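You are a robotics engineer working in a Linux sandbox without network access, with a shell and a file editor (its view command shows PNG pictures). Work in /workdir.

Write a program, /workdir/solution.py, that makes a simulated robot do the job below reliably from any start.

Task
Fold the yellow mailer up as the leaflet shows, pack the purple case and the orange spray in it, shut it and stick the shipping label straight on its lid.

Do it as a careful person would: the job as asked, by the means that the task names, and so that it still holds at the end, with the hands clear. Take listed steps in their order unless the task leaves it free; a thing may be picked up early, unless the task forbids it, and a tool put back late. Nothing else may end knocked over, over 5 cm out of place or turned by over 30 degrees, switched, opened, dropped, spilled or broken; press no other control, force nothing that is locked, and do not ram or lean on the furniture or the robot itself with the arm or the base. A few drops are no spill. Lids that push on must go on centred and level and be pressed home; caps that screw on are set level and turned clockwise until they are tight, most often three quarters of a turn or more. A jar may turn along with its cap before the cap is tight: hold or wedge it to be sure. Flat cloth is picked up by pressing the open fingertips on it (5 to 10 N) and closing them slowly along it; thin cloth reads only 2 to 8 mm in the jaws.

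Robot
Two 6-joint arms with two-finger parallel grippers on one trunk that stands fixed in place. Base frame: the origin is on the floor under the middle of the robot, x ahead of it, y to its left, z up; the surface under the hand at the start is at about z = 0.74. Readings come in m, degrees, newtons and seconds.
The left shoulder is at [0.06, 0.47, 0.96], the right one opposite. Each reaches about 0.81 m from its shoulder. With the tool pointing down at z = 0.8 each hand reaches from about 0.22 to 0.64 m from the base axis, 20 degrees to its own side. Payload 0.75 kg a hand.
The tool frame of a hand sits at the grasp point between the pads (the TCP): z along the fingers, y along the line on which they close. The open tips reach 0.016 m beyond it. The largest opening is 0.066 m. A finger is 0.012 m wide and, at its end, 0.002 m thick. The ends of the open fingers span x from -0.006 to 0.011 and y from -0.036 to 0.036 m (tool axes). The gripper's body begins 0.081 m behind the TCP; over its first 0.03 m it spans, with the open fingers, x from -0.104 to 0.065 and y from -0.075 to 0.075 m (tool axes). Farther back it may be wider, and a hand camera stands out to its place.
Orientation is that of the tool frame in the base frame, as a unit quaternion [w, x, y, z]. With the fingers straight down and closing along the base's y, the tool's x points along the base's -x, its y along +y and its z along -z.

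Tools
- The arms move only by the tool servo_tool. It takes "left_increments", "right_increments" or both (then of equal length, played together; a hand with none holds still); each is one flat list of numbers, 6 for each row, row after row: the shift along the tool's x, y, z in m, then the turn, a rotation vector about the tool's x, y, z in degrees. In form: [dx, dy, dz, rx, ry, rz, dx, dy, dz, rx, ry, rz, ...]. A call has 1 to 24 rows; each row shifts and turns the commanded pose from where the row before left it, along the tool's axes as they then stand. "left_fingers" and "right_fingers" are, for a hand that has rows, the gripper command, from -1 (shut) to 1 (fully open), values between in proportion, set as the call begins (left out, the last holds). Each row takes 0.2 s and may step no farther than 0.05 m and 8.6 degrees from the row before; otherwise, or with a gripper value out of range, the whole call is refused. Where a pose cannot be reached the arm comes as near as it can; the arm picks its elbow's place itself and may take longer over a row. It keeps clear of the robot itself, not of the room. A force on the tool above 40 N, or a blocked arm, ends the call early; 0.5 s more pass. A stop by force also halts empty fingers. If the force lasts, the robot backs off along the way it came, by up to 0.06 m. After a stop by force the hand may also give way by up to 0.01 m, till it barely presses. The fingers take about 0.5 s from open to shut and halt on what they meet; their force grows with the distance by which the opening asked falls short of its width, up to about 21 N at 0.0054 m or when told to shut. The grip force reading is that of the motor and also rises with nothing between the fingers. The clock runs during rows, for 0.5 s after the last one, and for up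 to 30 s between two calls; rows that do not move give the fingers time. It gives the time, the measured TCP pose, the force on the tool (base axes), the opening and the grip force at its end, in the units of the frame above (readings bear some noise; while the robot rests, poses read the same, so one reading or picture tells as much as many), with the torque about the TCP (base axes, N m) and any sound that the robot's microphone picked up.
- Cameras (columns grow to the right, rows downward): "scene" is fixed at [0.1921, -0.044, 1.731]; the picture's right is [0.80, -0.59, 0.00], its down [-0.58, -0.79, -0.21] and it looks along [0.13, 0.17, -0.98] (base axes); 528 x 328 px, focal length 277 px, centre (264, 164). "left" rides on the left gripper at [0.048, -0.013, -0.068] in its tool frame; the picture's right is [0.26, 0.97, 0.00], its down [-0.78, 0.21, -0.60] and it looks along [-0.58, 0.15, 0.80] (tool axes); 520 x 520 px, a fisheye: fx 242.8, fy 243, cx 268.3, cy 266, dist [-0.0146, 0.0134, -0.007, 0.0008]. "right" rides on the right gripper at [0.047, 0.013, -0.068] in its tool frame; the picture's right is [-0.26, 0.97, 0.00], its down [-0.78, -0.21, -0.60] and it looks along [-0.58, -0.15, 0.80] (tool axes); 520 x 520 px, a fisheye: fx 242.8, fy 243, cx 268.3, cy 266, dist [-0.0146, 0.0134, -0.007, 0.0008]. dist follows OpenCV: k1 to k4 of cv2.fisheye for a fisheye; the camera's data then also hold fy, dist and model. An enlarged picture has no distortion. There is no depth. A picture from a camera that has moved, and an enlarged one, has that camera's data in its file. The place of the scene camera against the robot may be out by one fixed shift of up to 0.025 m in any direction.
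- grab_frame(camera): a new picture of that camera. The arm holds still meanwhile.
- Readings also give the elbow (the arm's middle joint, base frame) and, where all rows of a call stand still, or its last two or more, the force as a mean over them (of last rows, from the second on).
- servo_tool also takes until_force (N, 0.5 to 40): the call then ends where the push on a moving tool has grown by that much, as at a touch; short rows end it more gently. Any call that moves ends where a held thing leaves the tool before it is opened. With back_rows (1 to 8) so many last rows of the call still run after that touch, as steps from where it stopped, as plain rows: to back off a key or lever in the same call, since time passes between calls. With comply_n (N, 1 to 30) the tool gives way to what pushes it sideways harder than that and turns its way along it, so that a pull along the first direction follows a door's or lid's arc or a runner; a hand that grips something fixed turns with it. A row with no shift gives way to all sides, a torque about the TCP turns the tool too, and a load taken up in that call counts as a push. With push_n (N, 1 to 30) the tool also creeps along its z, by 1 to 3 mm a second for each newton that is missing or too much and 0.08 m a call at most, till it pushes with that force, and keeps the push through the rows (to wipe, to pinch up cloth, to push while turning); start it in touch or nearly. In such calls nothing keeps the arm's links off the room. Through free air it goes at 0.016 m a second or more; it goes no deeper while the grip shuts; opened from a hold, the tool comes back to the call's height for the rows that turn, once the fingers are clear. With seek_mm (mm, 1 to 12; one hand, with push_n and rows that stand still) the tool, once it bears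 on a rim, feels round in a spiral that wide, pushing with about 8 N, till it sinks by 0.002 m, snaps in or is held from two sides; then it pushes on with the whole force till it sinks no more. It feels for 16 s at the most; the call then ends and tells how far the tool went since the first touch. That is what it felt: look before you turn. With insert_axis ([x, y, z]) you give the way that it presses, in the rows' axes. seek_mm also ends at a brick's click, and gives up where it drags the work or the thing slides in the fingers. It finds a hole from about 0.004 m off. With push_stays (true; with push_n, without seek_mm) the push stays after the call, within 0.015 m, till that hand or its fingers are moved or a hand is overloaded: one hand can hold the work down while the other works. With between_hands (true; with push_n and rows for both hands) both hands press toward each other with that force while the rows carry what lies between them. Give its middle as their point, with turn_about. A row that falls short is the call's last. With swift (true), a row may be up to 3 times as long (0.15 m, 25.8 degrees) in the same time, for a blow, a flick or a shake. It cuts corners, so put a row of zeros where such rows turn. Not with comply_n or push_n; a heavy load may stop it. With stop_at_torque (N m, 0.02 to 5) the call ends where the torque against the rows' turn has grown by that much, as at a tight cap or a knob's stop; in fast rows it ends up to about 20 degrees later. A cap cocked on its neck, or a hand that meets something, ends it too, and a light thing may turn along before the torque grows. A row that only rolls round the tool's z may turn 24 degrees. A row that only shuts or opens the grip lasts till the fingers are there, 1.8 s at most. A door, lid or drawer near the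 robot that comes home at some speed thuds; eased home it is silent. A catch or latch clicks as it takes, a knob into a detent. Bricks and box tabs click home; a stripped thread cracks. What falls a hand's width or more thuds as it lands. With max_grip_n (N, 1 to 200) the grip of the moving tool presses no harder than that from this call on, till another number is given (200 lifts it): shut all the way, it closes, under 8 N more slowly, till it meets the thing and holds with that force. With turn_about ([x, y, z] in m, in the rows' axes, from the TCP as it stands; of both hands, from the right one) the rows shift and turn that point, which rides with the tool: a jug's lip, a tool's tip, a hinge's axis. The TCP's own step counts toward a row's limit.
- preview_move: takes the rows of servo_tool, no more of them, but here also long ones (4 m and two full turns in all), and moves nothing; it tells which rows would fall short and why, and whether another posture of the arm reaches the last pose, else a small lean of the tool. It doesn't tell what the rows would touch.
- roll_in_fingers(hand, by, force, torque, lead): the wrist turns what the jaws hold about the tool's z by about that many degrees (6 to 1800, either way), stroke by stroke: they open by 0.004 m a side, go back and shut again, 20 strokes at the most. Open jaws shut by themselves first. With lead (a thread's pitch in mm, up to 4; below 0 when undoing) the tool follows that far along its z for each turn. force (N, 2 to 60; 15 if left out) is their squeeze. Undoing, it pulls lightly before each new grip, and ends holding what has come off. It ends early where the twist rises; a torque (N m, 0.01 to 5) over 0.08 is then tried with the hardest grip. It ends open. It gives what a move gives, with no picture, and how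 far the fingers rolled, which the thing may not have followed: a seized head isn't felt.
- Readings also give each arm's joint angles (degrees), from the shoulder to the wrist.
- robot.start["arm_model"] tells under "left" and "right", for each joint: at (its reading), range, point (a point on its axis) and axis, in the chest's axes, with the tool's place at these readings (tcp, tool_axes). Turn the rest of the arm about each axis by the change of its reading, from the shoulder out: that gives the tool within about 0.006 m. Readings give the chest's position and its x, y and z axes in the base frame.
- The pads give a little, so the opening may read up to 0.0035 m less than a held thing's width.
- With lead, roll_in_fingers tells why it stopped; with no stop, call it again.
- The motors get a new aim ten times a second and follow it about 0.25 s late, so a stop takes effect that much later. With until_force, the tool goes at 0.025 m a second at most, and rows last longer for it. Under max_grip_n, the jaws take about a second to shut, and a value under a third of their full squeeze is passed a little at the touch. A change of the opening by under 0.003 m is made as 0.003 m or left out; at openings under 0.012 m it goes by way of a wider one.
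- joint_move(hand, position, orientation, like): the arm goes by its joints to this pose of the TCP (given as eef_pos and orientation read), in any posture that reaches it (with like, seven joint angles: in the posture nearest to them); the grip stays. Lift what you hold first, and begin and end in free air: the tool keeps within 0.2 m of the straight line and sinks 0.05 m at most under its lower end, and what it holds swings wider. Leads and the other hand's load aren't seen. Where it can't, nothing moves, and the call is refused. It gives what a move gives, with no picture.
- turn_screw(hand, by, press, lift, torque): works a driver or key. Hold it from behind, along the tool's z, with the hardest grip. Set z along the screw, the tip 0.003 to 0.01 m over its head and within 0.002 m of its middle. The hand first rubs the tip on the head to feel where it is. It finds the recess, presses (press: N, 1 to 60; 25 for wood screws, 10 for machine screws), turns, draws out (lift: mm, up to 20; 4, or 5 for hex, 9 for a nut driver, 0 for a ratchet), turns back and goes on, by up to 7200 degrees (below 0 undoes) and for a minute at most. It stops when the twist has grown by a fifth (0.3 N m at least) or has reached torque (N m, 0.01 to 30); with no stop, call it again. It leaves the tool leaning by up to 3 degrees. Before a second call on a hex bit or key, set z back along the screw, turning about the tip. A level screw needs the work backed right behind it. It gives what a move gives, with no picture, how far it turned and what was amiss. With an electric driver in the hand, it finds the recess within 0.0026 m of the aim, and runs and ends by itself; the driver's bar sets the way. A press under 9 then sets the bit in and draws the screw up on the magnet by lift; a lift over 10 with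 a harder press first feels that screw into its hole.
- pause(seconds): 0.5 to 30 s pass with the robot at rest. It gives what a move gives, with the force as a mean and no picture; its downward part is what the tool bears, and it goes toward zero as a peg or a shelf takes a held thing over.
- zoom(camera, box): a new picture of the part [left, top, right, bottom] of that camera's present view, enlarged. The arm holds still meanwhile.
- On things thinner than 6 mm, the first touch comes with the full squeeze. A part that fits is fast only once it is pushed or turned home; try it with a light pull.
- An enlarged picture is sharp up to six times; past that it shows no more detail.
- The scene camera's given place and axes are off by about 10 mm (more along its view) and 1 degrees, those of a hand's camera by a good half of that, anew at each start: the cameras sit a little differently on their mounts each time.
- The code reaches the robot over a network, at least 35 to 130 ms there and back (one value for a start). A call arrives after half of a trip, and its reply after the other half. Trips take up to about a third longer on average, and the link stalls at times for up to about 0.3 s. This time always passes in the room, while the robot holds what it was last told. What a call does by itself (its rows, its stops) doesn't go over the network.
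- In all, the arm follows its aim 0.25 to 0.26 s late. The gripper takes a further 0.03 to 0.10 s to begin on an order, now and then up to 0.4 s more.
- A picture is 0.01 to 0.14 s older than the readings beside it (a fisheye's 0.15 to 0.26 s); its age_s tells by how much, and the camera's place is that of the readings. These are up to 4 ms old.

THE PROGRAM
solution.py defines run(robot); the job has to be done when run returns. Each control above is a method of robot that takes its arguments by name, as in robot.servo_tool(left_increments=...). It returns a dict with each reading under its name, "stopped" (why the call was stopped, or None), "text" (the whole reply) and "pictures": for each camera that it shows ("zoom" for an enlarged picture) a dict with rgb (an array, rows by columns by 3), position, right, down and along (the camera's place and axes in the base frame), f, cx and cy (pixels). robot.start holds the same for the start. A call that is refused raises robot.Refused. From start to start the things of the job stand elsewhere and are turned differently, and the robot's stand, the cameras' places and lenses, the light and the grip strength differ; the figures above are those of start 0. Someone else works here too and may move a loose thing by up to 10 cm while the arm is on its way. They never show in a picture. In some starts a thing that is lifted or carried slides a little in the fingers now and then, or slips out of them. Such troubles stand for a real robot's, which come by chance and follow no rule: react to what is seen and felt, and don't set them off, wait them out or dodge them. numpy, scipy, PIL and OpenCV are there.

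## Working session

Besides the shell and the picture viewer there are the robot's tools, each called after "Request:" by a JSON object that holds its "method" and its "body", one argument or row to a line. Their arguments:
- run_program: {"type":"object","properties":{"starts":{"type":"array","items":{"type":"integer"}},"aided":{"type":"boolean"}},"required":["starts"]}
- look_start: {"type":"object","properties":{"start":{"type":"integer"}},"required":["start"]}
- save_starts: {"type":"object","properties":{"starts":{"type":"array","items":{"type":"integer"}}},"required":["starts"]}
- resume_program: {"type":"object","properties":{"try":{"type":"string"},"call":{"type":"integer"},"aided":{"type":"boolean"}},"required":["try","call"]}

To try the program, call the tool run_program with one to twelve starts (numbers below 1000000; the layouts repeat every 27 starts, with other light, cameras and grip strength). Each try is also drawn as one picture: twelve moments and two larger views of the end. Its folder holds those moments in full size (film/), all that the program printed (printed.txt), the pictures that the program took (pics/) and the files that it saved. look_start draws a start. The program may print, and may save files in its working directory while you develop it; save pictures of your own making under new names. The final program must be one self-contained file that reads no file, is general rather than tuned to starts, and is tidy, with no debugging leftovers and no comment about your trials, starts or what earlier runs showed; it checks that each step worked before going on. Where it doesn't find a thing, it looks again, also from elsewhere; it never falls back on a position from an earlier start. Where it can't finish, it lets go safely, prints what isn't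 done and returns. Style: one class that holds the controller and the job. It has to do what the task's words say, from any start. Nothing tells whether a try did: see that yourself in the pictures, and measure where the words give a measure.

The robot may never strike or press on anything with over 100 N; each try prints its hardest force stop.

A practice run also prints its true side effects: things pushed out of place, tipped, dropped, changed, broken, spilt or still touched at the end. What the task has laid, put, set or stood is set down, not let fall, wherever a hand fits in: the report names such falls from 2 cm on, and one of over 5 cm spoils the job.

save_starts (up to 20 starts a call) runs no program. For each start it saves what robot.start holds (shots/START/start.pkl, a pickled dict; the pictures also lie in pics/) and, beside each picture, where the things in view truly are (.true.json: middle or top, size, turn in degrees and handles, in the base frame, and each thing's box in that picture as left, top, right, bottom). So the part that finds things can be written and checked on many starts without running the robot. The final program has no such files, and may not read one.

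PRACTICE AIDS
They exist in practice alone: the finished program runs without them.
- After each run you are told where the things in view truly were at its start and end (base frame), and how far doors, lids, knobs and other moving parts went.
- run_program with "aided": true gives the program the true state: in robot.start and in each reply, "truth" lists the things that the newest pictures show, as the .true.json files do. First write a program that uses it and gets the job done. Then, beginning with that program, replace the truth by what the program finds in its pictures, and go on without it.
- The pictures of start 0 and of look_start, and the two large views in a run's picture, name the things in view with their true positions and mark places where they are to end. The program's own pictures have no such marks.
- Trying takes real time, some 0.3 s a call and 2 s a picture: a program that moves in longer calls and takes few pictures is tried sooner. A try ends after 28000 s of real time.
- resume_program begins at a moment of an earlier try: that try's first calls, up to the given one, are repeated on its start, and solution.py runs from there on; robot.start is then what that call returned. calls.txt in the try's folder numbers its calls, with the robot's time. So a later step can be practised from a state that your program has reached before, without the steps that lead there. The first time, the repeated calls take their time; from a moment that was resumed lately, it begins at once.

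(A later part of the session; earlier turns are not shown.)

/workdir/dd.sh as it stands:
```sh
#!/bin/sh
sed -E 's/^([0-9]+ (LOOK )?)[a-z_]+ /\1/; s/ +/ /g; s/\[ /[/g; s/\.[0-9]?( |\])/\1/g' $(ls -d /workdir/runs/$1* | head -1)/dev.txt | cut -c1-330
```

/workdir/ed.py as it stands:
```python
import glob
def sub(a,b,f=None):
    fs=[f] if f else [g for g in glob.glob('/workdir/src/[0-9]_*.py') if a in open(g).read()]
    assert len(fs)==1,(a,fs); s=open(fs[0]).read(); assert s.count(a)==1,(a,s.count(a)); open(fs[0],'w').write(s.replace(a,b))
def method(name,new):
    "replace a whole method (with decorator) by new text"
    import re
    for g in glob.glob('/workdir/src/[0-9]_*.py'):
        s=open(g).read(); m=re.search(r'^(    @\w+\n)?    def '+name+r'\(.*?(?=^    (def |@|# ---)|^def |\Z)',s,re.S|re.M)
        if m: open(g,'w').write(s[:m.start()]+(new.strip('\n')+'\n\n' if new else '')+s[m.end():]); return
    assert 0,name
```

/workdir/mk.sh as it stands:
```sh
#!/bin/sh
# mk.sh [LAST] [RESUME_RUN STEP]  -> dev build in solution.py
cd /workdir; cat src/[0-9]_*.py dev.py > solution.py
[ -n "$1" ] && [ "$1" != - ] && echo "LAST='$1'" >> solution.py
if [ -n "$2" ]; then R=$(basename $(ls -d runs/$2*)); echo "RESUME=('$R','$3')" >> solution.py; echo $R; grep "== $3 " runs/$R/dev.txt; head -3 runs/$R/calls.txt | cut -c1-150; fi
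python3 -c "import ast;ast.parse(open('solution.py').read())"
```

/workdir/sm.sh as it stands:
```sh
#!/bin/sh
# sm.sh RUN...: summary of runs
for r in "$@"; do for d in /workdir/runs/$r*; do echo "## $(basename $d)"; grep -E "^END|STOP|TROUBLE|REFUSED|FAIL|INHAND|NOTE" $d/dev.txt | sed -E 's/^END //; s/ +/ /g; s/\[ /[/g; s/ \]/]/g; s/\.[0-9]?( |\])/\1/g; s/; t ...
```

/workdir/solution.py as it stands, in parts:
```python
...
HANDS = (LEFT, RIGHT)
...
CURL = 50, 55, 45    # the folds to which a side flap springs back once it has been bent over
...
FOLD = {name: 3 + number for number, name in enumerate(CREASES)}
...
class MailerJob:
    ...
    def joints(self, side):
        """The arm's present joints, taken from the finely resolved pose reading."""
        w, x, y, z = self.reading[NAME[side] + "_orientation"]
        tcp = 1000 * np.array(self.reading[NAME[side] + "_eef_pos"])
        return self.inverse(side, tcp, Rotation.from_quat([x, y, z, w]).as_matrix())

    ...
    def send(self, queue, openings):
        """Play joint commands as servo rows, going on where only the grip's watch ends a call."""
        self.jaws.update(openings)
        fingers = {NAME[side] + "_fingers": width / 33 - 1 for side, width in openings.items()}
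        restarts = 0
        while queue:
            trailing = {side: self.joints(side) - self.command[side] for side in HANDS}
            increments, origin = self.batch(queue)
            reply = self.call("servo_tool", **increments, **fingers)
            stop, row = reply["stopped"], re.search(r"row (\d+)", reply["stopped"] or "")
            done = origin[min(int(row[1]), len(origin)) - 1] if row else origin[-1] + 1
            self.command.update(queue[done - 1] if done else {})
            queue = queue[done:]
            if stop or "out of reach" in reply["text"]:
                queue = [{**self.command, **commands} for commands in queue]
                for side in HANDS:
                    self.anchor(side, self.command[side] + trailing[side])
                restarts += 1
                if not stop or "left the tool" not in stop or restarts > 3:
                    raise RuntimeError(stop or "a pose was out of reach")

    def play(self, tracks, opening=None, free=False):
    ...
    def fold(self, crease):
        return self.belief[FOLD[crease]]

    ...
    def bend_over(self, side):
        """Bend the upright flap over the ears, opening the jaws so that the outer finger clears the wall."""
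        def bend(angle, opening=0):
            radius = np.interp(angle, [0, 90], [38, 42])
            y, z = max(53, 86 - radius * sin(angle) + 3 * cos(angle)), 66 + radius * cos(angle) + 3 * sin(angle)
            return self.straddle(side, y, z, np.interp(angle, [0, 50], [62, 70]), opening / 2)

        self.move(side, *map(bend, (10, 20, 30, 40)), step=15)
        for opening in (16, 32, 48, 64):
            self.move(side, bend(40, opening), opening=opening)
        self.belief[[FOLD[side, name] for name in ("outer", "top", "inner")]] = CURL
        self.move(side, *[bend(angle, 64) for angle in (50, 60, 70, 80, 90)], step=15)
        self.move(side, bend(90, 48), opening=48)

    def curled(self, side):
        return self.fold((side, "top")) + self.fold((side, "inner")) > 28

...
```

Request:
{"method": "run_program", "body": {
  "starts": [5402,6042,6030,6031,6032],
  "aided": true
}}

```text
start 5402: the program ran to its end; ended at 656 s after 342 calls; force stops 0; side effects: none; picture: runs/106_start5402/film.png
truly, at the start (base frame, m): yellow mailer middle [0.3, 0.076, 0.749], turned -90.0 degrees; purple case middle [0.307, 0.372, 0.759], turned -17.0 degrees; yellow mailer inside top [0.304, 0.076, 0.751], turned -90.0 degrees; orange spray middle [0.541, 0.451, 0.765], turned -10.0 degrees; shipping label middle [0.41, -0.236, 0.823], turned -90.0 degrees; yellow mailer right back ear middle [0.389, -0.035, 0.749], turned to 0.0 degrees (shut 90.0, open 0.0); yellow mailer right outer wall middle [0.3, -0.044, 0.749], turned to 0.0 degrees (shut 90.0, open 0.0); yellow mailer right wall top middle [0.3, -0.079, 0.749], turned to -0.0 degrees (shut 90.0, open 0.0); yellow mailer right inner wall middle [0.3, -0.113, 0.749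], turned to -0.0 degrees (shut 90.0, open 0.0); yellow mailer back wall middle [0.391, 0.076, 0.749], turned to -0.0 degrees (shut 90.0, open 0.0); packing board middle [0.392, 0.076, 0.744], turned -90.0 degrees; yellow mailer right lid wing middle [0.48, -0.024, 0.749], turned to 0.0 degrees (shut 90.0, open 0.0); yellow mailer right front ear middle [0.211, -0.035, 0.749], turned to -0.0 degrees (shut 90.0, open 0.0); yellow mailer lid middle [0.479, 0.076, 0.749], turned to 0.0 degrees (shut 90.0, open 0.0); yellow mailer front wall middle [0.21, 0.076, 0.749], turned to 0.0 degrees (shut 90.0, open 0.0); label feeder middle [0.453, -0.236, 0.785], turned -90.0 degrees
truly, at the end (base frame, m): yellow mailer middle [0.383, 0.087, 0.749], turned -90.0 degrees; purple case middle [0.308, 0.372, 0.759], turned -17.0 degrees; yellow mailer inside top [0.387, 0.087, 0.751], turned -90.0 degrees; orange spray middle [0.542, 0.45, 0.765], turned -10.0 degrees; shipping label middle [0.411, -0.236, 0.823], turned -90.0 degrees; yellow mailer right lid wing middle [0.471, -0.012, 0.863], turned to -1.4 degrees (shut 90.0, open 0.0); yellow mailer left lid wing middle [0.469, 0.188, 0.863], turned to -0.0 degrees (shut 90.0, open 0.0); yellow mailer right wall top middle [0.384, 0.002, 0.813], turned to 81.3 degrees (shut 90.0, open 0.0); yellow mailer left wall top middle [0.383, 0.173, 0.813], turned to 80.7 degrees (shut 90.0, open 0.0); yellow mailer right outer wall middle [0.384, -0.001, 0.781], turned to 89.6 degrees (shut 90.0, open 0.0); yellow mailer left outer wall middle [0.382, 0.176, 0.781], turned to 89.6 degrees (shut 90.0, open 0.0); yellow mailer right inner wall middle [0.384, 0.006, 0.783], turned to 98.0 degrees (shut 90.0, open 0.0); yellow mailer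 left inner wall middle [0.383, 0.169, 0.783], turned to 98.6 degrees (shut 90.0, open 0.0); label feeder middle [0.454, -0.236, 0.785], turned -90.0 degrees; yellow mailer lid middle [0.469, 0.088, 0.863], turned to -29.1 degrees (shut 90.0, open 0.0); yellow mailer tuck flap middle [0.511, 0.088, 0.937], turned to -0.8 degrees (shut 90.0, open 0.0)
truly, parts that move: yellow mailer right back ear turns from 90 (shut) to 0 (open) degrees: 0 at the start, -23.8 to 143.8 on the way, 89.5 at the end; yellow mailer right outer wall turns from 90 (shut) to 0 (open) degrees: 0 at the start, -0.1 to 90.4 on the way, 89.6 at the end; yellow mailer right wall top turns from 90 (shut) to 0 (open) degrees: -0 at the start, -0 to 99.7 on the way, 81.3 at the end; yellow mailer right inner wall turns from 90 (shut) to 0 (open) degrees: -0 at the start, -0 to 111.1 on the way, 98 at the end; yellow mailer back wall turns from 90 (shut) to 0 (open) degrees: -0 at the start, -0 to 146.3 on the way, 90.3 at the end; yellow mailer right lid wing turns from 90 (shut) to 0 (open) degrees: 0 at the start, -1.5 to 0 on the way, -1.4 at the end; yellow mailer right front ear turns from 90 (shut) to 0 (open) degrees: -0 at the start, -70.8 to 142 on the way, 89.5 at the end; yellow mailer lid turns from 90 (shut) to 0 (open) degrees: 0 at the start, -53.4 to 10.2 on the way, -29.1 at the end
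The mailer is folded, packed, shut and labelled.

start 6042: the program ran to its end; ended at 768 s after 385 calls; force stops 0; side effects: none; picture: runs/106_start6042/film.png
truly, at the start (base frame, m): yellow mailer middle [0.25, 0.176, 0.749], turned -90.0 degrees; purple case middle [0.341, 0.502, 0.759], turned -169.0 degrees; yellow mailer inside top [0.254, 0.176, 0.751], turned -90.0 degrees; orange spray middle [0.489, 0.448, 0.765], turned -96.0 degrees; shipping label middle [0.36, -0.136, 0.823], turned -90.0 degrees; yellow mailer right back ear middle [0.339, 0.065, 0.749], turned to 0.0 degrees (shut 90.0, open 0.0); label feeder middle [0.403, -0.136, 0.785], turned -90.0 degrees; yellow mailer right lid wing middle [0.43, 0.076, 0.749], turned to 0.0 degrees (shut 90.0, open 0.0); yellow mailer right wall top middle [0.25, 0.021, 0.749], turned to -0.0 degrees (shut 90.0, open 0.0); yellow mailer right inner wall middle [0.25, -0.013, 0.749], turned to -0.0 degrees (shut 90.0, open 0.0); yellow mailer right outer wall middle [0.25, 0.056, 0.749], turned to 0.0 degrees (shut 90.0, open 0.0); yellow mailer back wall middle [0.341, 0.176, 0.749], turned to -0.0 degrees (shut 90.0, open 0.0); packing board middle [0.342, 0.176, 0.744], turned -90.0 degrees; yellow mailer lid middle [0.429, 0.176, 0.749], turned to 0.0 degrees (shut 90.0, open 0.0); yellow mailer left inner wall middle [0.25, 0.365, 0.749], turned to -0.0 degrees (shut 90.0, open 0.0); yellow mailer left wall top middle [0.25, 0.331, 0.749], turned to -0.0 degrees (shut 90.0, open 0.0)
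truly, at the end (base frame, m): yellow mailer middle [0.393, 0.105, 0.749], turned -90.0 degrees; purple case middle [0.342, 0.502, 0.759], turned -169.0 degrees; yellow mailer inside top [0.397, 0.105, 0.751], turned -90.0 degrees; orange spray middle [0.49, 0.448, 0.765], turned -96.0 degrees; shipping label middle [0.361, -0.136, 0.823], turned -90.0 degrees; yellow mailer left lid wing middle [0.481, 0.206, 0.863], turned to -0.5 degrees (shut 90.0, open 0.0); yellow mailer right lid wing middle [0.482, 0.005, 0.863], turned to -1.3 degrees (shut 90.0, open 0.0); label feeder middle [0.404, -0.136, 0.785], turned -90.0 degrees; yellow mailer left wall top middle [0.393, 0.19, 0.813], turned to 81.3 degrees (shut 90.0, open 0.0); yellow mailer right wall top middle [0.393, 0.02, 0.813], turned to 80.3 degrees (shut 90.0, open 0.0); yellow mailer left outer wall middle [0.393, 0.194, 0.781], turned to 89.6 degrees (shut 90.0, open 0.0); yellow mailer right outer wall middle [0.393, 0.017, 0.781], turned to 89.6 degrees (shut 90.0, open 0.0); yellow mailer left inner wall middle [0.393, 0.187, 0.783], turned to 98.0 degrees (shut 90.0, open 0.0); yellow mailer right inner wall middle [0.393, 0.024, 0.783], turned to 99.0 degrees (shut 90.0, open 0.0); yellow mailer lid middle [0.481, 0.105, 0.862], turned to -29.2 degrees (shut 90.0, open 0.0); yellow mailer tuck flap middle [0.523, 0.105, 0.936], turned to 0.9 degrees (shut 90.0, open 0.0)
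truly, parts that move: yellow mailer right back ear turns from 90 (shut) to 0 (open) degrees: 0 at the start, -26.2 to 138.5 on the way, 89.5 at the end; yellow mailer right lid wing turns from 90 (shut) to 0 (open) degrees: 0 at the start, -2.9 to 0 on the way, -1.3 at the end; yellow mailer right wall top turns from 90 (shut) to 0 (open) degrees: -0 at the start, -0 to 98.9 on the way, 80.3 at the end; yellow mailer right inner wall turns from 90 (shut) to 0 (open) degrees: -0 at the start, -0 to 109.1 on the way, 99 at the end; yellow mailer right outer wall turns from 90 (shut) to 0 (open) degrees: 0 at the start, -0.1 to 90.4 on the way, 89.6 at the end; yellow mailer back wall turns from 90 (shut) to 0 (open) degrees: -0 at the start, -0 to 147.1 on the way, 89.4 at the end; yellow mailer lid turns from 90 (shut) to 0 (open) degrees: 0 at the start, -55 to 12 on the way, -29.2 at the end; yellow mailer left inner wall turns from 90 (shut) to 0 (open) degrees: -0 at the start, -0.1 to 111.1 on the way, 98 at the end
Trouble in 'close right side': INJECTED push_in.
The mailer is folded, packed, shut and labelled.

start 6030: the program ran to its end; ended at 658 s after 317 calls; force stops 2, the hardest at 48 N; side effects: none; picture: runs/106_start6030/film.png
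truly, at the start (base frame, m): yellow mailer middle [0.3, 0.076, 0.749], turned -90.0 degrees; purple case middle [0.351, 0.37, 0.759], turned 83.0 degrees; yellow mailer inside top [0.304, 0.076, 0.751], turned -90.0 degrees; orange spray middle [0.539, 0.349, 0.765], turned -96.0 degrees; shipping label middle [0.41, -0.236, 0.823], turned -90.0 degrees; yellow mailer left inner wall middle [0.3, 0.265, 0.749], turned to -0.0 degrees (shut 90.0, open 0.0); yellow mailer right outer wall middle [0.3, -0.044, 0.749], turned to 0.0 degrees (shut 90.0, open 0.0); yellow mailer right wall top middle [0.3, -0.079, 0.749], turned to -0.0 degrees (shut 90.0, open 0.0); yellow mailer left wall top middle [0.3, 0.231, 0.749], turned to -0.0 degrees (shut 90.0, open 0.0); yellow mailer right inner wall middle [0.3, -0.113, 0.749], turned to -0.0 degrees (shut 90.0, open 0.0); yellow mailer left back ear middle [0.389, 0.187, 0.749], turned to 0.0 degrees (shut 90.0, open 0.0); yellow mailer right front ear middle [0.211, -0.035, 0.749], turned to -0.0 degrees (shut 90.0, open 0.0); yellow mailer right back ear middle [0.389, -0.035, 0.749], turned to 0.0 degrees (shut 90.0, open 0.0); yellow mailer left outer wall middle [0.3, 0.196, 0.749], turned to 0.0 degrees (shut 90.0, open 0.0); yellow mailer left lid wing middle [0.48, 0.177, 0.749], turned to 0.0 degrees (shut 90.0, open 0.0); yellow mailer front wall middle [0.21, 0.076, 0.749], turned to 0.0 degrees (shut 90.0, open 0.0)
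truly, at the end (base frame, m): yellow mailer middle [0.407, 0.044, 0.749], turned -94.0 degrees; purple case middle [0.351, 0.37, 0.759], turned 83.0 degrees; yellow mailer inside top [0.411, 0.043, 0.751], turned -94.0 degrees; orange spray middle [0.54, 0.349, 0.765], turned -96.0 degrees; shipping label middle [0.411, -0.241, 0.823], turned -89.0 degrees; yellow mailer left inner wall middle [0.418, 0.215, 0.793], turned to 9.0 degrees (shut 90.0, open 0.0); yellow mailer left lid wing middle [0.527, 0.136, 0.854], turned to -0.1 degrees (shut 90.0, open 0.0); yellow mailer right lid wing middle [0.514, -0.064, 0.853], turned to -0.7 degrees (shut 90.0, open 0.0); yellow mailer left wall top middle [0.417, 0.196, 0.765], turned to 34.9 degrees (shut 90.0, open 0.0); label feeder middle [0.454, -0.24, 0.785], turned -89.0 degrees; yellow mailer right inner wall middle [0.394, -0.145, 0.75], turned to 0.4 degrees (shut 90.0, open 0.0); yellow mailer left back ear middle [0.454, 0.129, 0.785], turned to 82.5 degrees (shut 90.0, open 0.0); yellow mailer right front ear middle [0.335, -0.063, 0.78], turned to -10.2 degrees (shut 90.0, open 0.0); yellow mailer left front ear middle [0.379, 0.134, 0.78], turned to 82.5 degrees (shut 90.0, open 0.0); yellow mailer right back ear middle [0.466, -0.072, 0.779], turned to 0.3 degrees (shut 90.0, open 0.0); yellow mailer right wall top middle [0.396, -0.111, 0.75], turned to 0.2 degrees (shut 90.0, open 0.0)
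truly, parts that move: yellow mailer left inner wall turns from 90 (shut) to 0 (open) degrees: -0 at the start, -0 to 23.4 on the way, 9 at the end; yellow mailer right outer wall turns from 90 (shut) to 0 (open) degrees: 0 at the start, -0.1 to 2.4 on the way, 0 at the end; yellow mailer right wall top turns from 90 (shut) to 0 (open) degrees: -0 at the start, -0 to 2.5 on the way, 0.2 at the end; yellow mailer left wall top turns from 90 (shut) to 0 (open) degrees: -0 at the start, -0 to 99.6 on the way, 34.9 at the end; yellow mailer right inner wall turns from 90 (shut) to 0 (open) degrees: -0 at the start, -0 to 2.2 on the way, 0.4 at the end; yellow mailer left back ear turns from 90 (shut) to 0 (open) degrees: 0 at the start, -24 to 139.8 on the way, 82.5 at the end; yellow mailer right front ear turns from 90 (shut) to 0 (open) degrees: -0 at the start, -60.8 to 0.4 on the way, -10.2 at the end; yellow mailer right back ear turns from 90 (shut) to 0 (open) degrees: 0 at the start, -24 to 18.4 on the way, 0.3 at the end
Trouble in 'close left side': INJECTED push_in.
Trouble in 'close left side': stopped in row 6 (left hand): the force on the tool passed its limit at 40 N (the readings are from after the stop); the commanded pose is now the measured one.
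Trouble in 'close left side': stopped in row 2 (left hand): the force on the tool passed its limit at 48 N (the readings are from after the stop); the commanded pose is now the measured one.
Not done: close left side, fold right ears, close right side, set tray

start 6031: the program ran to its end; ended at 795 s after 414 calls; force stops 1, the hardest at 40 N; side effects: none; picture: runs/106_start6031/film.png
truly, at the start (base frame, m): yellow mailer middle [0.35, 0.126, 0.749], turned -90.0 degrees; purple case middle [0.416, 0.429, 0.759], turned 64.0 degrees; yellow mailer inside top [0.354, 0.126, 0.751], turned -90.0 degrees; orange spray middle [0.572, 0.485, 0.765], turned 80.0 degrees; shipping label middle [0.46, -0.186, 0.823], turned -90.0 degrees; yellow mailer right outer wall middle [0.35, 0.006, 0.749], turned to 0.0 degrees (shut 90.0, open 0.0); yellow mailer right wall top middle [0.35, -0.029, 0.749], turned to -0.0 degrees (shut 90.0, open 0.0); yellow mailer right inner wall middle [0.35, -0.063, 0.749], turned to -0.0 degrees (shut 90.0, open 0.0); yellow mailer right back ear middle [0.439, 0.015, 0.749], turned to 0.0 degrees (shut 90.0, open 0.0); yellow mailer right front ear middle [0.261, 0.015, 0.749], turned to -0.0 degrees (shut 90.0, open 0.0); yellow mailer back wall middle [0.441, 0.126, 0.749], turned to -0.0 degrees (shut 90.0, open 0.0); yellow mailer front wall middle [0.26, 0.126, 0.749], turned to 0.0 degrees (shut 90.0, open 0.0); packing board middle [0.442, 0.126, 0.744], turned -90.0 degrees; yellow mailer right lid wing middle [0.53, 0.026, 0.749], turned to 0.0 degrees (shut 90.0, open 0.0); yellow mailer lid middle [0.529, 0.126, 0.749], turned to 0.0 degrees (shut 90.0, open 0.0); label feeder middle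 [0.503, -0.186, 0.785], turned -90.0 degrees
truly, at the end (base frame, m): yellow mailer middle [0.385, 0.092, 0.749], turned -89.0 degrees; purple case middle [0.417, 0.429, 0.759], turned 64.0 degrees; yellow mailer inside top [0.389, 0.092, 0.751], turned -89.0 degrees; orange spray middle [0.573, 0.485, 0.765], turned 80.0 degrees; shipping label middle [0.461, -0.186, 0.823], turned -90.0 degrees; yellow mailer left lid wing middle [0.47, 0.193, 0.864], turned to -0.1 degrees (shut 90.0, open 0.0); yellow mailer right lid wing middle [0.472, -0.008, 0.864], turned to -1.2 degrees (shut 90.0, open 0.0); yellow mailer right wall top middle [0.386, 0.006, 0.813], turned to 80.1 degrees (shut 90.0, open 0.0); yellow mailer left wall top middle [0.384, 0.177, 0.813], turned to 81.6 degrees (shut 90.0, open 0.0); yellow mailer right outer wall middle [0.386, 0.003, 0.781], turned to 89.6 degrees (shut 90.0, open 0.0); yellow mailer left outer wall middle [0.384, 0.18, 0.781], turned to 89.6 degrees (shut 90.0, open 0.0); yellow mailer right inner wall middle [0.386, 0.01, 0.783], turned to 99.1 degrees (shut 90.0, open 0.0); yellow mailer left inner wall middle [0.385, 0.173, 0.782], turned to 97.6 degrees (shut 90.0, open 0.0); label feeder middle [0.504, -0.186, 0.785], turned -90.0 degrees; yellow mailer tuck flap middle [0.509, 0.093, 0.939], turned to -0.3 degrees (shut 90.0, open 0.0); yellow mailer lid middle [0.47, 0.092, 0.864], turned to -27.0 degrees (shut 90.0, open 0.0)
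truly, parts that move: yellow mailer right outer wall turns from 90 (shut) to 0 (open) degrees: 0 at the start, -0.1 to 90.4 on the way, 89.6 at the end; yellow mailer right wall top turns from 90 (shut) to 0 (open) degrees: -0 at the start, -0.3 to 99.7 on the way, 80.1 at the end; yellow mailer right inner wall turns from 90 (shut) to 0 (open) degrees: -0 at the start, -2.1 to 109.2 on the way, 99.1 at the end; yellow mailer right back ear turns from 90 (shut) to 0 (open) degrees: 0 at the start, -26.2 to 144.8 on the way, 89.5 at the end; yellow mailer right front ear turns from 90 (shut) to 0 (open) degrees: -0 at the start, -65.1 to 141.1 on the way, 89.5 at the end; yellow mailer back wall turns from 90 (shut) to 0 (open) degrees: -0 at the start, -0 to 147.2 on the way, 89.9 at the end; yellow mailer front wall turns from 90 (shut) to 0 (open) degrees: 0 at the start, 0 to 158.5 on the way, 89.4 at the end; yellow mailer right lid wing turns from 90 (shut) to 0 (open) degrees: 0 at the start, -1.5 to 0 on the way, -1.2 at the end
Trouble in 'close right side': INJECTED push_in.
Trouble in 'close right side': servo_tool was refused: row 5 steps farther than a row can; nothing moved.
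The mailer is folded, packed, shut and labelled.

start 6032: the program ran to its end; ended at 746 s after 398 calls; force stops 0; side effects: none; picture: runs/106_start6032/film.png
truly, at the start (base frame, m): yellow mailer middle [0.3, 0.126, 0.749], turned -90.0 degrees; purple case middle [0.316, 0.395, 0.759], turned -76.0 degrees; yellow mailer inside top [0.304, 0.126, 0.751], turned -90.0 degrees; orange spray middle [0.539, 0.399, 0.765], turned -96.0 degrees; shipping label middle [0.41, -0.186, 0.823], turned -90.0 degrees; yellow mailer right outer wall middle [0.3, 0.006, 0.749], turned to 0.0 degrees (shut 90.0, open 0.0); yellow mailer right wall top middle [0.3, -0.029, 0.749], turned to -0.0 degrees (shut 90.0, open 0.0); yellow mailer right front ear middle [0.211, 0.015, 0.749], turned to -0.0 degrees (shut 90.0, open 0.0); yellow mailer right inner wall middle [0.3, -0.063, 0.749], turned to -0.0 degrees (shut 90.0, open 0.0); yellow mailer right back ear middle [0.389, 0.015, 0.749], turned to 0.0 degrees (shut 90.0, open 0.0); yellow mailer front wall middle [0.21, 0.126, 0.749], turned to 0.0 degrees (shut 90.0, open 0.0); yellow mailer back wall middle [0.391, 0.126, 0.749], turned to -0.0 degrees (shut 90.0, open 0.0); packing board middle [0.392, 0.126, 0.744], turned -90.0 degrees; yellow mailer right lid wing middle [0.48, 0.026, 0.749], turned to 0.0 degrees (shut 90.0, open 0.0); yellow mailer lid middle [0.479, 0.126, 0.749], turned to 0.0 degrees (shut 90.0, open 0.0); yellow mailer left inner wall middle [0.3, 0.315, 0.749], turned to -0.0 degrees (shut 90.0, open 0.0)
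truly, at the end (base frame, m): yellow mailer middle [0.396, 0.089, 0.749], turned -90.0 degrees; purple case middle [0.317, 0.395, 0.759], turned -76.0 degrees; yellow mailer inside top [0.4, 0.089, 0.751], turned -90.0 degrees; orange spray middle [0.54, 0.398, 0.765], turned -96.0 degrees; shipping label middle [0.411, -0.186, 0.823], turned -90.0 degrees; yellow mailer left lid wing middle [0.484, 0.19, 0.863], turned to -0.0 degrees (shut 90.0, open 0.0); yellow mailer right lid wing middle [0.487, -0.01, 0.863], turned to -1.4 degrees (shut 90.0, open 0.0); yellow mailer right wall top middle [0.397, 0.004, 0.813], turned to 79.2 degrees (shut 90.0, open 0.0); yellow mailer left wall top middle [0.395, 0.174, 0.813], turned to 81.9 degrees (shut 90.0, open 0.0); label feeder middle [0.454, -0.186, 0.785], turned -90.0 degrees; yellow mailer right outer wall middle [0.397, 0.001, 0.781], turned to 89.6 degrees (shut 90.0, open 0.0); yellow mailer right inner wall middle [0.397, 0.008, 0.783], turned to 100.0 degrees (shut 90.0, open 0.0); yellow mailer left outer wall middle [0.395, 0.178, 0.781], turned to 89.6 degrees (shut 90.0, open 0.0); yellow mailer left inner wall middle [0.395, 0.171, 0.782], turned to 97.4 degrees (shut 90.0, open 0.0); yellow mailer lid middle [0.485, 0.09, 0.862], turned to -28.9 degrees (shut 90.0, open 0.0); yellow mailer tuck flap middle [0.527, 0.09, 0.936], turned to 0.7 degrees (shut 90.0, open 0.0)
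truly, parts that move: yellow mailer right outer wall turns from 90 (shut) to 0 (open) degrees: 0 at the start, -0.1 to 90.4 on the way, 89.6 at the end; yellow mailer right wall top turns from 90 (shut) to 0 (open) degrees: -0 at the start, -0 to 99.8 on the way, 79.2 at the end; yellow mailer right front ear turns from 90 (shut) to 0 (open) degrees: -0 at the start, -71.2 to 140.2 on the way, 89.5 at the end; yellow mailer right inner wall turns from 90 (shut) to 0 (open) degrees: -0 at the start, -0.1 to 113.8 on the way, 100 at the end; yellow mailer right back ear turns from 90 (shut) to 0 (open) degrees: 0 at the start, -21 to 141.2 on the way, 89.5 at the end; yellow mailer front wall turns from 90 (shut) to 0 (open) degrees: 0 at the start, 0 to 160.4 on the way, 88.9 at the end; yellow mailer back wall turns from 90 (shut) to 0 (open) degrees: -0 at the start, -0 to 145.3 on the way, 88.9 at the end; yellow mailer right lid wing turns from 90 (shut) to 0 (open) degrees: 0 at the start, -2.8 to 0.2 on the way, -1.4 at the end
Trouble in 'close left side': INJECTED pinch_side.
The mailer is folded, packed, shut and labelled.
```

```bash
cd /workdir; sh sm.sh 106 | sed -E 's/calibrate.*crease_left_side/.../'
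```

```text
## 106_start5402
... 232 t474 [381 68 -6] Rfe=-11 Lo=22;260 STOP stopped in row 1 (left hand): the held thing left the tool;272 NOTE rocks 2;close_left_side 275 t539 [383 69 -6] B=91 Lo=90 Lfe=90 Li=101 Lt=79 Lbe=90;fold_right_ears 294 t587 [383 69 -6] Rbe=85 Rfe=84;318 STOP stopped in row 1 (right hand): the held thing left the tool;330 NOTE rocks 2;close_right_side 333 t644 [385 92 0] Rbe=90 Ro=90 Rt=81 Ri=98 Rfe=90;set_tray 342 t655 [383 87 0];

## 106_start6030
... 232 t477 [393 68 -2] Rfe=-10 Lo=23;TROUBLE 256 INJECTED push_in;close_left_side 256 t516 [396 73 -4] Li=22 Lt=99 Lbe=90 Rbe=1 Lo=90 Lfe=90;273 close_left_side r[67 -111 41] e[1 0 2] F[-7 -4 -2] op1 NOTE FEEDER[1 0 0] M[8 13 -3] tilt6 B=79;287 STOP stopped in row 6 (left hand): the force on the tool passed its limit at 40 N ;TROUBLE 289 stopped in row 6 (left hand): the force on the tool passed its limit at 40 N ;close_left_side 289 t600 [411 46 -5] Li=7 Lt=13 Lbe=83 Lo=-0 B=76 Lfe=82;295 close_left_side r[1 -207 190] e[1 1 -2] F[9 9 -2] op16 NOTE FEEDER[0 -3 1] M[0 -33 1] Ri=0;306 STOP stopped in row 2 (left hand): the force on the tool passed its limit at 48 N ;TROUBLE 308 stopped in row 2 (left hand): the force on the tool passed its limit at 48 N ;close_left_side 308 t642 [410 44 -5] Li=11 Lt=36;314 close_left_side r[-6 -163 191] e[1 0 0] F[11 9 -1] op16 NOTE FEEDER[0 -1 0] M[2 0 -0];

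## 106_start6031
... 242 t484 [399 127 -3] Rfe=-11 Lo=23;270 STOP stopped in row 1 (left hand): the held thing left the tool;286 NOTE rocks 6;close_left_side 289 t556 [399 128 -2] B=91 Li=100 Lfe=90 Lt=80 Lo=90 Lbe=90;fold_right_ears 308 t603 [398 129 -2] Rbe=84 Rfe=83;TROUBLE 329 INJECTED push_in;close_right_side 329 t634 [385 91 0] Ro=90 Rt=100 Ri=20 Rbe=90 Rfe=90 lid=-30;342 STOP stopped in row 11 (right hand): the force on the tool passed its limit at 40 N ;348 close_right_side l[0 198 190] e[0 1 -1]f F[12 -4 0] op32 NOTE FEEDER[1 0 0] M[-14 -10 -4] Ro=24 Rbe=84 Rfe=83;348 REFUSED servo_tool servo_tool was refused: row 2 steps farther than a row can; nothing moved;354 REFUSED servo_tool servo_tool was refused: row 5 steps farther than a row can; nothing moved;TROUBLE 354 servo_tool was refused: row 5 steps farther than a row can; nothing moved;close_right_side 354 t698 [370 78 -5] Ro=24 Rt=2 Ri=1 Rbe=84 Rfe=83 lid=-27;400 NOTE rocks 2;close_right_side 403 t783 [390 95 1] Ro=90 Rt=80 Ri=99 Rbe=90 Rfe=90;set_tray 412 t794 [385 92 1];

## 106_start6032
... 233 t474 [389 126 -4] Rfe=-11 Lo=23;TROUBLE 263 INJECTED pinch_side;close_left_side 263 t520 [389 128 -4] Rbe=2 Li=54 Lt=99 Lo=90 Lbe=90 Lfe=90;323 NOTE rocks 2;close_left_side 326 t629 [401 133 -6] Rbe=-0 B=91 Li=101 Lt=80;fold_right_ears 345 t676 [399 135 -6] Rfe=83 Rbe=81;348 close_right_side r[-8 -218 105] e[-1 0 1]f F[-8 -6 3] op0 NOTE FEEDER[1 0 0] M[0 0 0] tilt1;369 STOP stopped in row 1 (right hand): the held thing left the tool;369 REFUSED joint_move joint_move was refused: it found no way there; nothing moved;369 REFUSED joint_move joint_move was refused: it found no way there; nothing moved;373 STOP stopped in row 1 (right hand): the held thing left the tool;373 REFUSED joint_move joint_move was refused: it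 found no way there; nothing moved;373 REFUSED joint_move joint_move was refused: it found no way there; nothing moved;380 NOTE rocks 2;close_right_side 384 t734 [390 94 0] Ro=90 Rt=79 Rfe=90 Ri=100 Rbe=90;set_tray 394 t746 [396 89 0];

## 106_start6042
... 245 t507 [392 203 -4] B=80 Rfe=-11 Lo=24;282 NOTE rocks 2;close_left_side 285 t569 [391 205 -4] Rbe=-1 B=91 Li=101 Lt=79 Lo=90 Lbe=90 Lfe=90;fold_right_ears 304 t617 [391 205 -4] Rbe=82 Rfe=85;305 close_right_side r[-6 -288 192] e[1 0 0]f F[11 7 -3] op0 NOTE FEEDER[1 0 0] M[-1 40 -4] tilt1 lid=-30;TROUBLE 321 INJECTED push_in;close_right_side 321 t650 [391 164 0] Rbe=90 Rt=89 Ri=9 Ro=90 Rfe=90;373 NOTE rocks 8;close_right_side 376 t755 [393 165 1] Rt=80 Ri=99;set_tray 385 t768 [393 105 0];
```

```bash
cd /workdir && sh dd.sh 106_start6030 | awk '$1>=254 && $1<=310' | cut -c1-260; echo; sh dd.sh 106_start6031 | awk '$1>=327 && $1<=366' | cut -c1-260
```

```text
254 l[-6 72 43] e[2 2 0] F[-9 11 4] op48 M[1 6 -1] Lt=99
255 l[-5 71 40] e[2 3 1] F[-9 10 5] op48 M[2 5 -1] Li=16
256 l[-6 70 36] e[2 2 1] F[-6 8 6] op48 M[2 5 -1] Li=22
257 l[-6 70 35] e[0 0 0] F[-5 6 7] op46 M[2 4 -0]
258 l[-7 83 58] e[1 0 0] F[10 -8 -3] op49 M[2 5 -0] tilt1 Lt=86 Li=14 Lo=78
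259 l[-7 84 59] e[1 1 1] F[9 -6 -4] op64 M[2 5 -0] tilt1 Lt=83
260 l[-8 88 88] e[0 3 -1] F[-9 6 0] op64 M[2 5 -0] tilt1 Li=10 Lt=59 Lfe=86 Lo=54 Lbe=86
261 l[-7 87 89] e[0 2 -1] F[-9 8 1] op48 M[2 5 -0] tilt1 Lo=59
262 l[-7 79 90] e[0 2 -2] F[-9 8 0] op48 M[2 5 -0] tilt1 Lo=64
263 l[-7 79 90] e[0 1 -2] F[-10 8 1] op32 M[2 5 -0] tilt1 Lo=68
264 l[-7 72 94] e[0 2 -2] F[-10 8 1] op32 M[2 5 -0] tilt1 Lfe=88 Lo=71 Lbe=88
265 l[-5 72 95] e[2 2 0] F[-5 6 4] op21 M[2 4 -0] tilt1 Li=4 Lt=64
266 l[-5 66 99] e[2 3 0] F[-8 9 3] op19 M[2 4 -0] tilt1 Lt=56 Lo=77
267 l[-5 64 100] e[3 2 2] F[-4 6 6] op18 M[3 4 -0] tilt1 Li=1
269 l[-11 233 77] e[-4 -12 2] F[6 -16 -3] op15 M[-16 24 -3] tilt20 Rbe=-7 Li=5 Lt=6 Lo=-3 B=92 Lfe=83
270 l[-9 245 76] e[-1 0 1] F[10 -1 -8] op39 M[2 13 -1] tilt8 Rbe=1 Ro=2 Rt=2 Ri=2 Lt=24 B=88 Lo=12
271 l[-7 292 163] e[0 1 -1]f F[-1 -1 -8] op39 M[3 13 -1] tilt8
272 r[58 -109 44] e[0 2 6] F[2 2 -3] op1 M[3 13 -1] tilt8
273 r[67 -111 41] e[1 0 2] F[-7 -4 -2] op1 NOTE FEEDER[1 0 0] M[8 13 -3] tilt6 B=79
274 r[67 -111 41] e[2 0 3] F[-2 0 -3] op60 M[10 11 -2] Ro=0 B=78
275 r[73 -111 82] e[0 -1 0] F[-2 0 -7] op60 M[10 11 -2]
276 r[73 -111 84] e[1 0 1] F[-4 -1 -6] op66 M[10 11 -2]
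277 r[78 -156 172] e[0 -1 -1]f F[-1 1 -8] op66 M[10 11 -2]
278 l[0 197 191] e[0 0 0]f F[0 0 -5] op39 M[10 11 -2]
279 r[1 -196 193] e[0 1 1]f F[11 8 1] op66 M[10 11 -2] Lbe=83
282 LOOK 0.88 21.1s [398 78 -4] err [-0 -0 0] F=90 B=78 lid=-27 tuck=-4 Lfe=82/83 Lbe=79/83 Lw=-0/-0 Lo=15/14 Lt=-1/25 Li=33/6 Rfe=-9/-10 Rbe=2 Rw=-0/-1 Ro=4 Rt=-3/1 Ri=-2/1
283 r[-14 -58 24] e[-2 0 0]f F[-8 -11 5] op16 M[0 0 -0]
284 r[-12 -55 6] e[0 3 8] F[-7 -10 10] op16 M[1 2 -0]
285 l[-6 205 115] e[1 0 1]f F[2 0 4] op66 M[2 3 -0] Lo=14
286 l[-5 181 70] e[3 6 6]f F[-2 14 19] op66 M[2 2 -0] Li=11 Lt=41 Lo=-0
287 STOP stopped in row 6 (left hand): the force on the tool passed its limit at 40 N (the readings are from after the stop); the commanded pose is now the measured one
290 l[4 170 39] e[0 0 0] F[4 2 1] op66 M[7 -32 -0] Li=7 Lt=13 B=76 Rt=0
291 l[-10 203 111] e[-2 -2 -3] F[-1 -1 -8] op66 M[2 -33 0] Lt=24
292 l[-10 203 112] e[-2 -1 -2] F[0 -1 -9] op66 M[2 -33 0]
293 l[-8 245 204] e[0 -2 -3]f F[-1 -2 -8] op66 M[2 -33 0] Lo=11
294 r[-5 -56 7] e[1 0 1] F[-2 -1 0] op16 M[2 -33 0]
295 r[1 -207 190] e[1 1 -2] F[9 9 -2] op16 NOTE FEEDER[0 -3 1] M[0 -33 1] Ri=0
296 r[1 -210 189] e[1 -2 -2] F[7 6 -2] op40 M[0 -33 1]
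297 l[1 195 192] e[1 -2 1]f F[6 -1 -3] op66 M[0 -33 1]
298 r[2 -196 190] e[1 1 -2]f F[-9 -8 -1] op40 M[0 -33 1]
301 LOOK 0.84 12.8s [398 44 -3] err [0 -1 -0] F=90 B=77 lid=-28 tuck=-4 Lfe=81 Lbe=80/82 Lw=0/-0 Lo=14 Lt=-1/25 Li=32/7 Rfe=-9/-10 Rbe=2/0 Rw=0/-1 Ro=3/-0 Rt=-1/0 Ri=-3/0
302 r[-12 -57 23] e[0 1 0]f F[-8 -10 4] op16 M[-0 1 0]
303 r[-10 -54 6] e[2 3 8] F[-8 -11 13] op16 M[1 3 -0]
304 l[-8 205 111] e[0 1 -1]f F[2 -2 4] op66 M[2 5 -0] Lo=13
305 l[-4 182 70] e[4 7 8]f F[-15 19 23] op66 M[3 3 -0] Li=12 Lt=37 Lo=-0
306 STOP stopped in row 2 (left hand): the force on the tool passed its limit at 48 N (the readings are from after the stop); the commanded pose is now the measured one
309 l[0 182 70] e[0 0 0] F[1 2 2] op66 M[5 0 -1]
310 l[-8 202 110] e[-1 -3 -3] F[4 -2 -7] op66 M[3 0 -0] Li=9 Lt=35 Lo=11

327 r[-8 -68 45] e[1 1 4] F[-7 -14 4] op48 M[0 0 0] Rt=99 Ri=11
328 r[-8 -67 43] e[1 1 5] F[-7 -14 4] op48 M[0 0 0] Ri=15
329 r[-7 -66 39] e[1 3 5] F[-8 -15 4] op48 M[0 0 0] Ri=20
330 r[-7 -66 38] e[0 0 0] F[-7 -16 4] op48 M[0 0 0]
331 r[-6 -81 61] e[-1 3 4] F[7 14 -3] op48 M[0 0 0] Rt=87 Ri=11 Ro=75
332 r[-5 -82 61] e[-1 1 4] F[6 11 -4] op64 M[0 0 0] Rt=83 Ro=77
333 r[-5 -87 90] e[0 -2 2] F[-8 -14 1] op64 M[0 0 0] Ri=7 Rt=57 Rfe=86 Ro=52 Rbe=87
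334 r[-5 -87 90] e[0 -2 1] F[-7 -13 1] op48 M[0 0 0] Ro=55
335 r[-5 -80 93] e[0 -3 1] F[-8 -14 2] op48 M[0 0 0] Ro=59
336 r[-5 -79 94] e[1 -1 2] F[-1 -4 3] op32 M[1 0 0] Ro=64
337 r[-6 -72 95] e[1 -2 0] F[-7 -14 1] op32 M[1 0 0] Ro=67
338 r[-6 -70 97] e[1 0 2] F[-5 -7 4] op21 M[1 0 0] Ri=3 Rt=60 Ro=69
339 r[-6 -63 100] e[2 0 3] F[-8 -16 4] op20 M[1 0 0] Rt=52 Ro=77 Rfe=88 Rbe=89
340 r[-6 -60 104] e[1 3 6] F[-2 -4 7] op17 M[1 0 0] Ri=-2 Rt=50 Ro=80
342 STOP stopped in row 11 (right hand): the force on the tool passed its limit at 40 N (the readings are from after the stop); the commanded pose is now the measured one
345 r[-15 -230 126] e[-14 56 -66] F[2 2 -2] op24 M[-14 -28 -2] tilt15 Ri=1 Rt=2
346 l[-15 58 30] e[-8 -28 13] F[0 0 -3] op32 M[-17 -28 -1] Li=99
347 l[-8 86 129] e[-1 0 2]f F[0 0 -8] op32 M[-14 -10 -4] lid=-27
348 l[0 198 190] e[0 1 -1]f F[12 -4 0] op32 NOTE FEEDER[1 0 0] M[-14 -10 -4] Ro=24 Rbe=84 Rfe=83
348 REFUSED servo_tool servo_tool was refused: row 2 steps farther than a row can; nothing moved
351 LOOK 0.95 13.8s [373 76 -5] err [-0 -1 -0 ] F=91 B=90 lid=-27 tuck=2 Lfe=90 Lbe=90 Lw=1/-0 Lo=89/90 Lt=76/81 Li=91/99 Rfe=83/83 Rbe=83/84 Rw=1/-1 Ro=25/24 Rt=-5/2 Ri=7/1
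352 l[-9 85 132] e[-1 1 2]f F[-8 10 -1] op29 M[0 1 0 ]
353 l[-8 85 14] e[-1 0 0]f F[0 1 4] op29 M[0 1 0 ]
354 l[-8 85 14] e[0 0 0] F[2 -2 3] op8 M[0 -0 0 ]
354 REFUSED servo_tool servo_tool was refused: row 5 steps farther than a row can; nothing moved
355 r[-21 -232 127] e[0 0 1] F[1 0 0] op0 M[-16 -14 -5]
356 r[-4 -200 190] e[1 0 -1] F[-9 -10 -3] op0 M[-16 -14 -5]
357 r[-4 -200 190] e[0 0 -1] F[-7 -6 -1] op24 M[-16 -14 -5]
358 l[-16 71 13] e[0 0 -1] F[2 -2 4] op32 M[-16 -14 -5]
359 l[-17 72 126] e[-1 1 2]f F[1 0 -7] op32 M[-16 -14 -5]
360 l[2 197 190] e[1 0 -1]f F[13 -5 0] op32 M[-16 -14 -5]
361 r[0 -197 191] e[0 0 0]f F[-11 -8 -2] op24 M[-16 -14 -5]
364 LOOK 0.96 12.7s [373 74 -5] err [-0 -0 0] F=90 B=90 lid=-27/-27 tuck=1/-0 Lfe=90 Lbe=90 Lw=1/-0 Lo=89/90 Lt=68/81 Li=91 Rfe=78/83 Rbe=82/84 Rw=0/-1 Ro=25/24 Rt=-4/2 Ri=6/1
365 l[-7 86 131] e[1 1 1]f F[-9 9 -1] op29 M[0 0 -0]
366 l[-8 84 15] e[-1 -1 1]f F[2 -1 4] op29 M[0 0 -0]
```

```bash
cd /workdir && python3 - <<'E'
from ed import *
sub("""        self.belief[[FOLD[side, name] for name in ("outer", "top", "inner")]] = CURL
""","""        self.belief[[FOLD[side, name] for name in ("outer", "top", "inner")]] = CURL
        self.way[side] = []   # the flap stays curled, so the way in is no way out
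""")
sub("""        return self.fold((side, "top")) + self.fold((side, "inner")) > 28""",
"""        return self.fold((side, "outer")) > 33 and self.fold((side, "top")) + self.fold((side, "inner")) > 28""")
sub("""restarts > 3:
                    raise""","""restarts > 3:
                    self.goal = {side: self.joints(side) for side in HANDS}
                    raise""")
E
sh mk.sh set_tray; echo "FAULTS={6030:'close_left_side:push_in:6',6031:'close_right_side:push_in:6',6033:'close_right_side:pinch_side:4',6034:'close_left_side:rock_side:1',6035:'close_left_side:push_in:1 close_right_side:rock_side:1'}" >> solution.py
```

```text
(no output)
```

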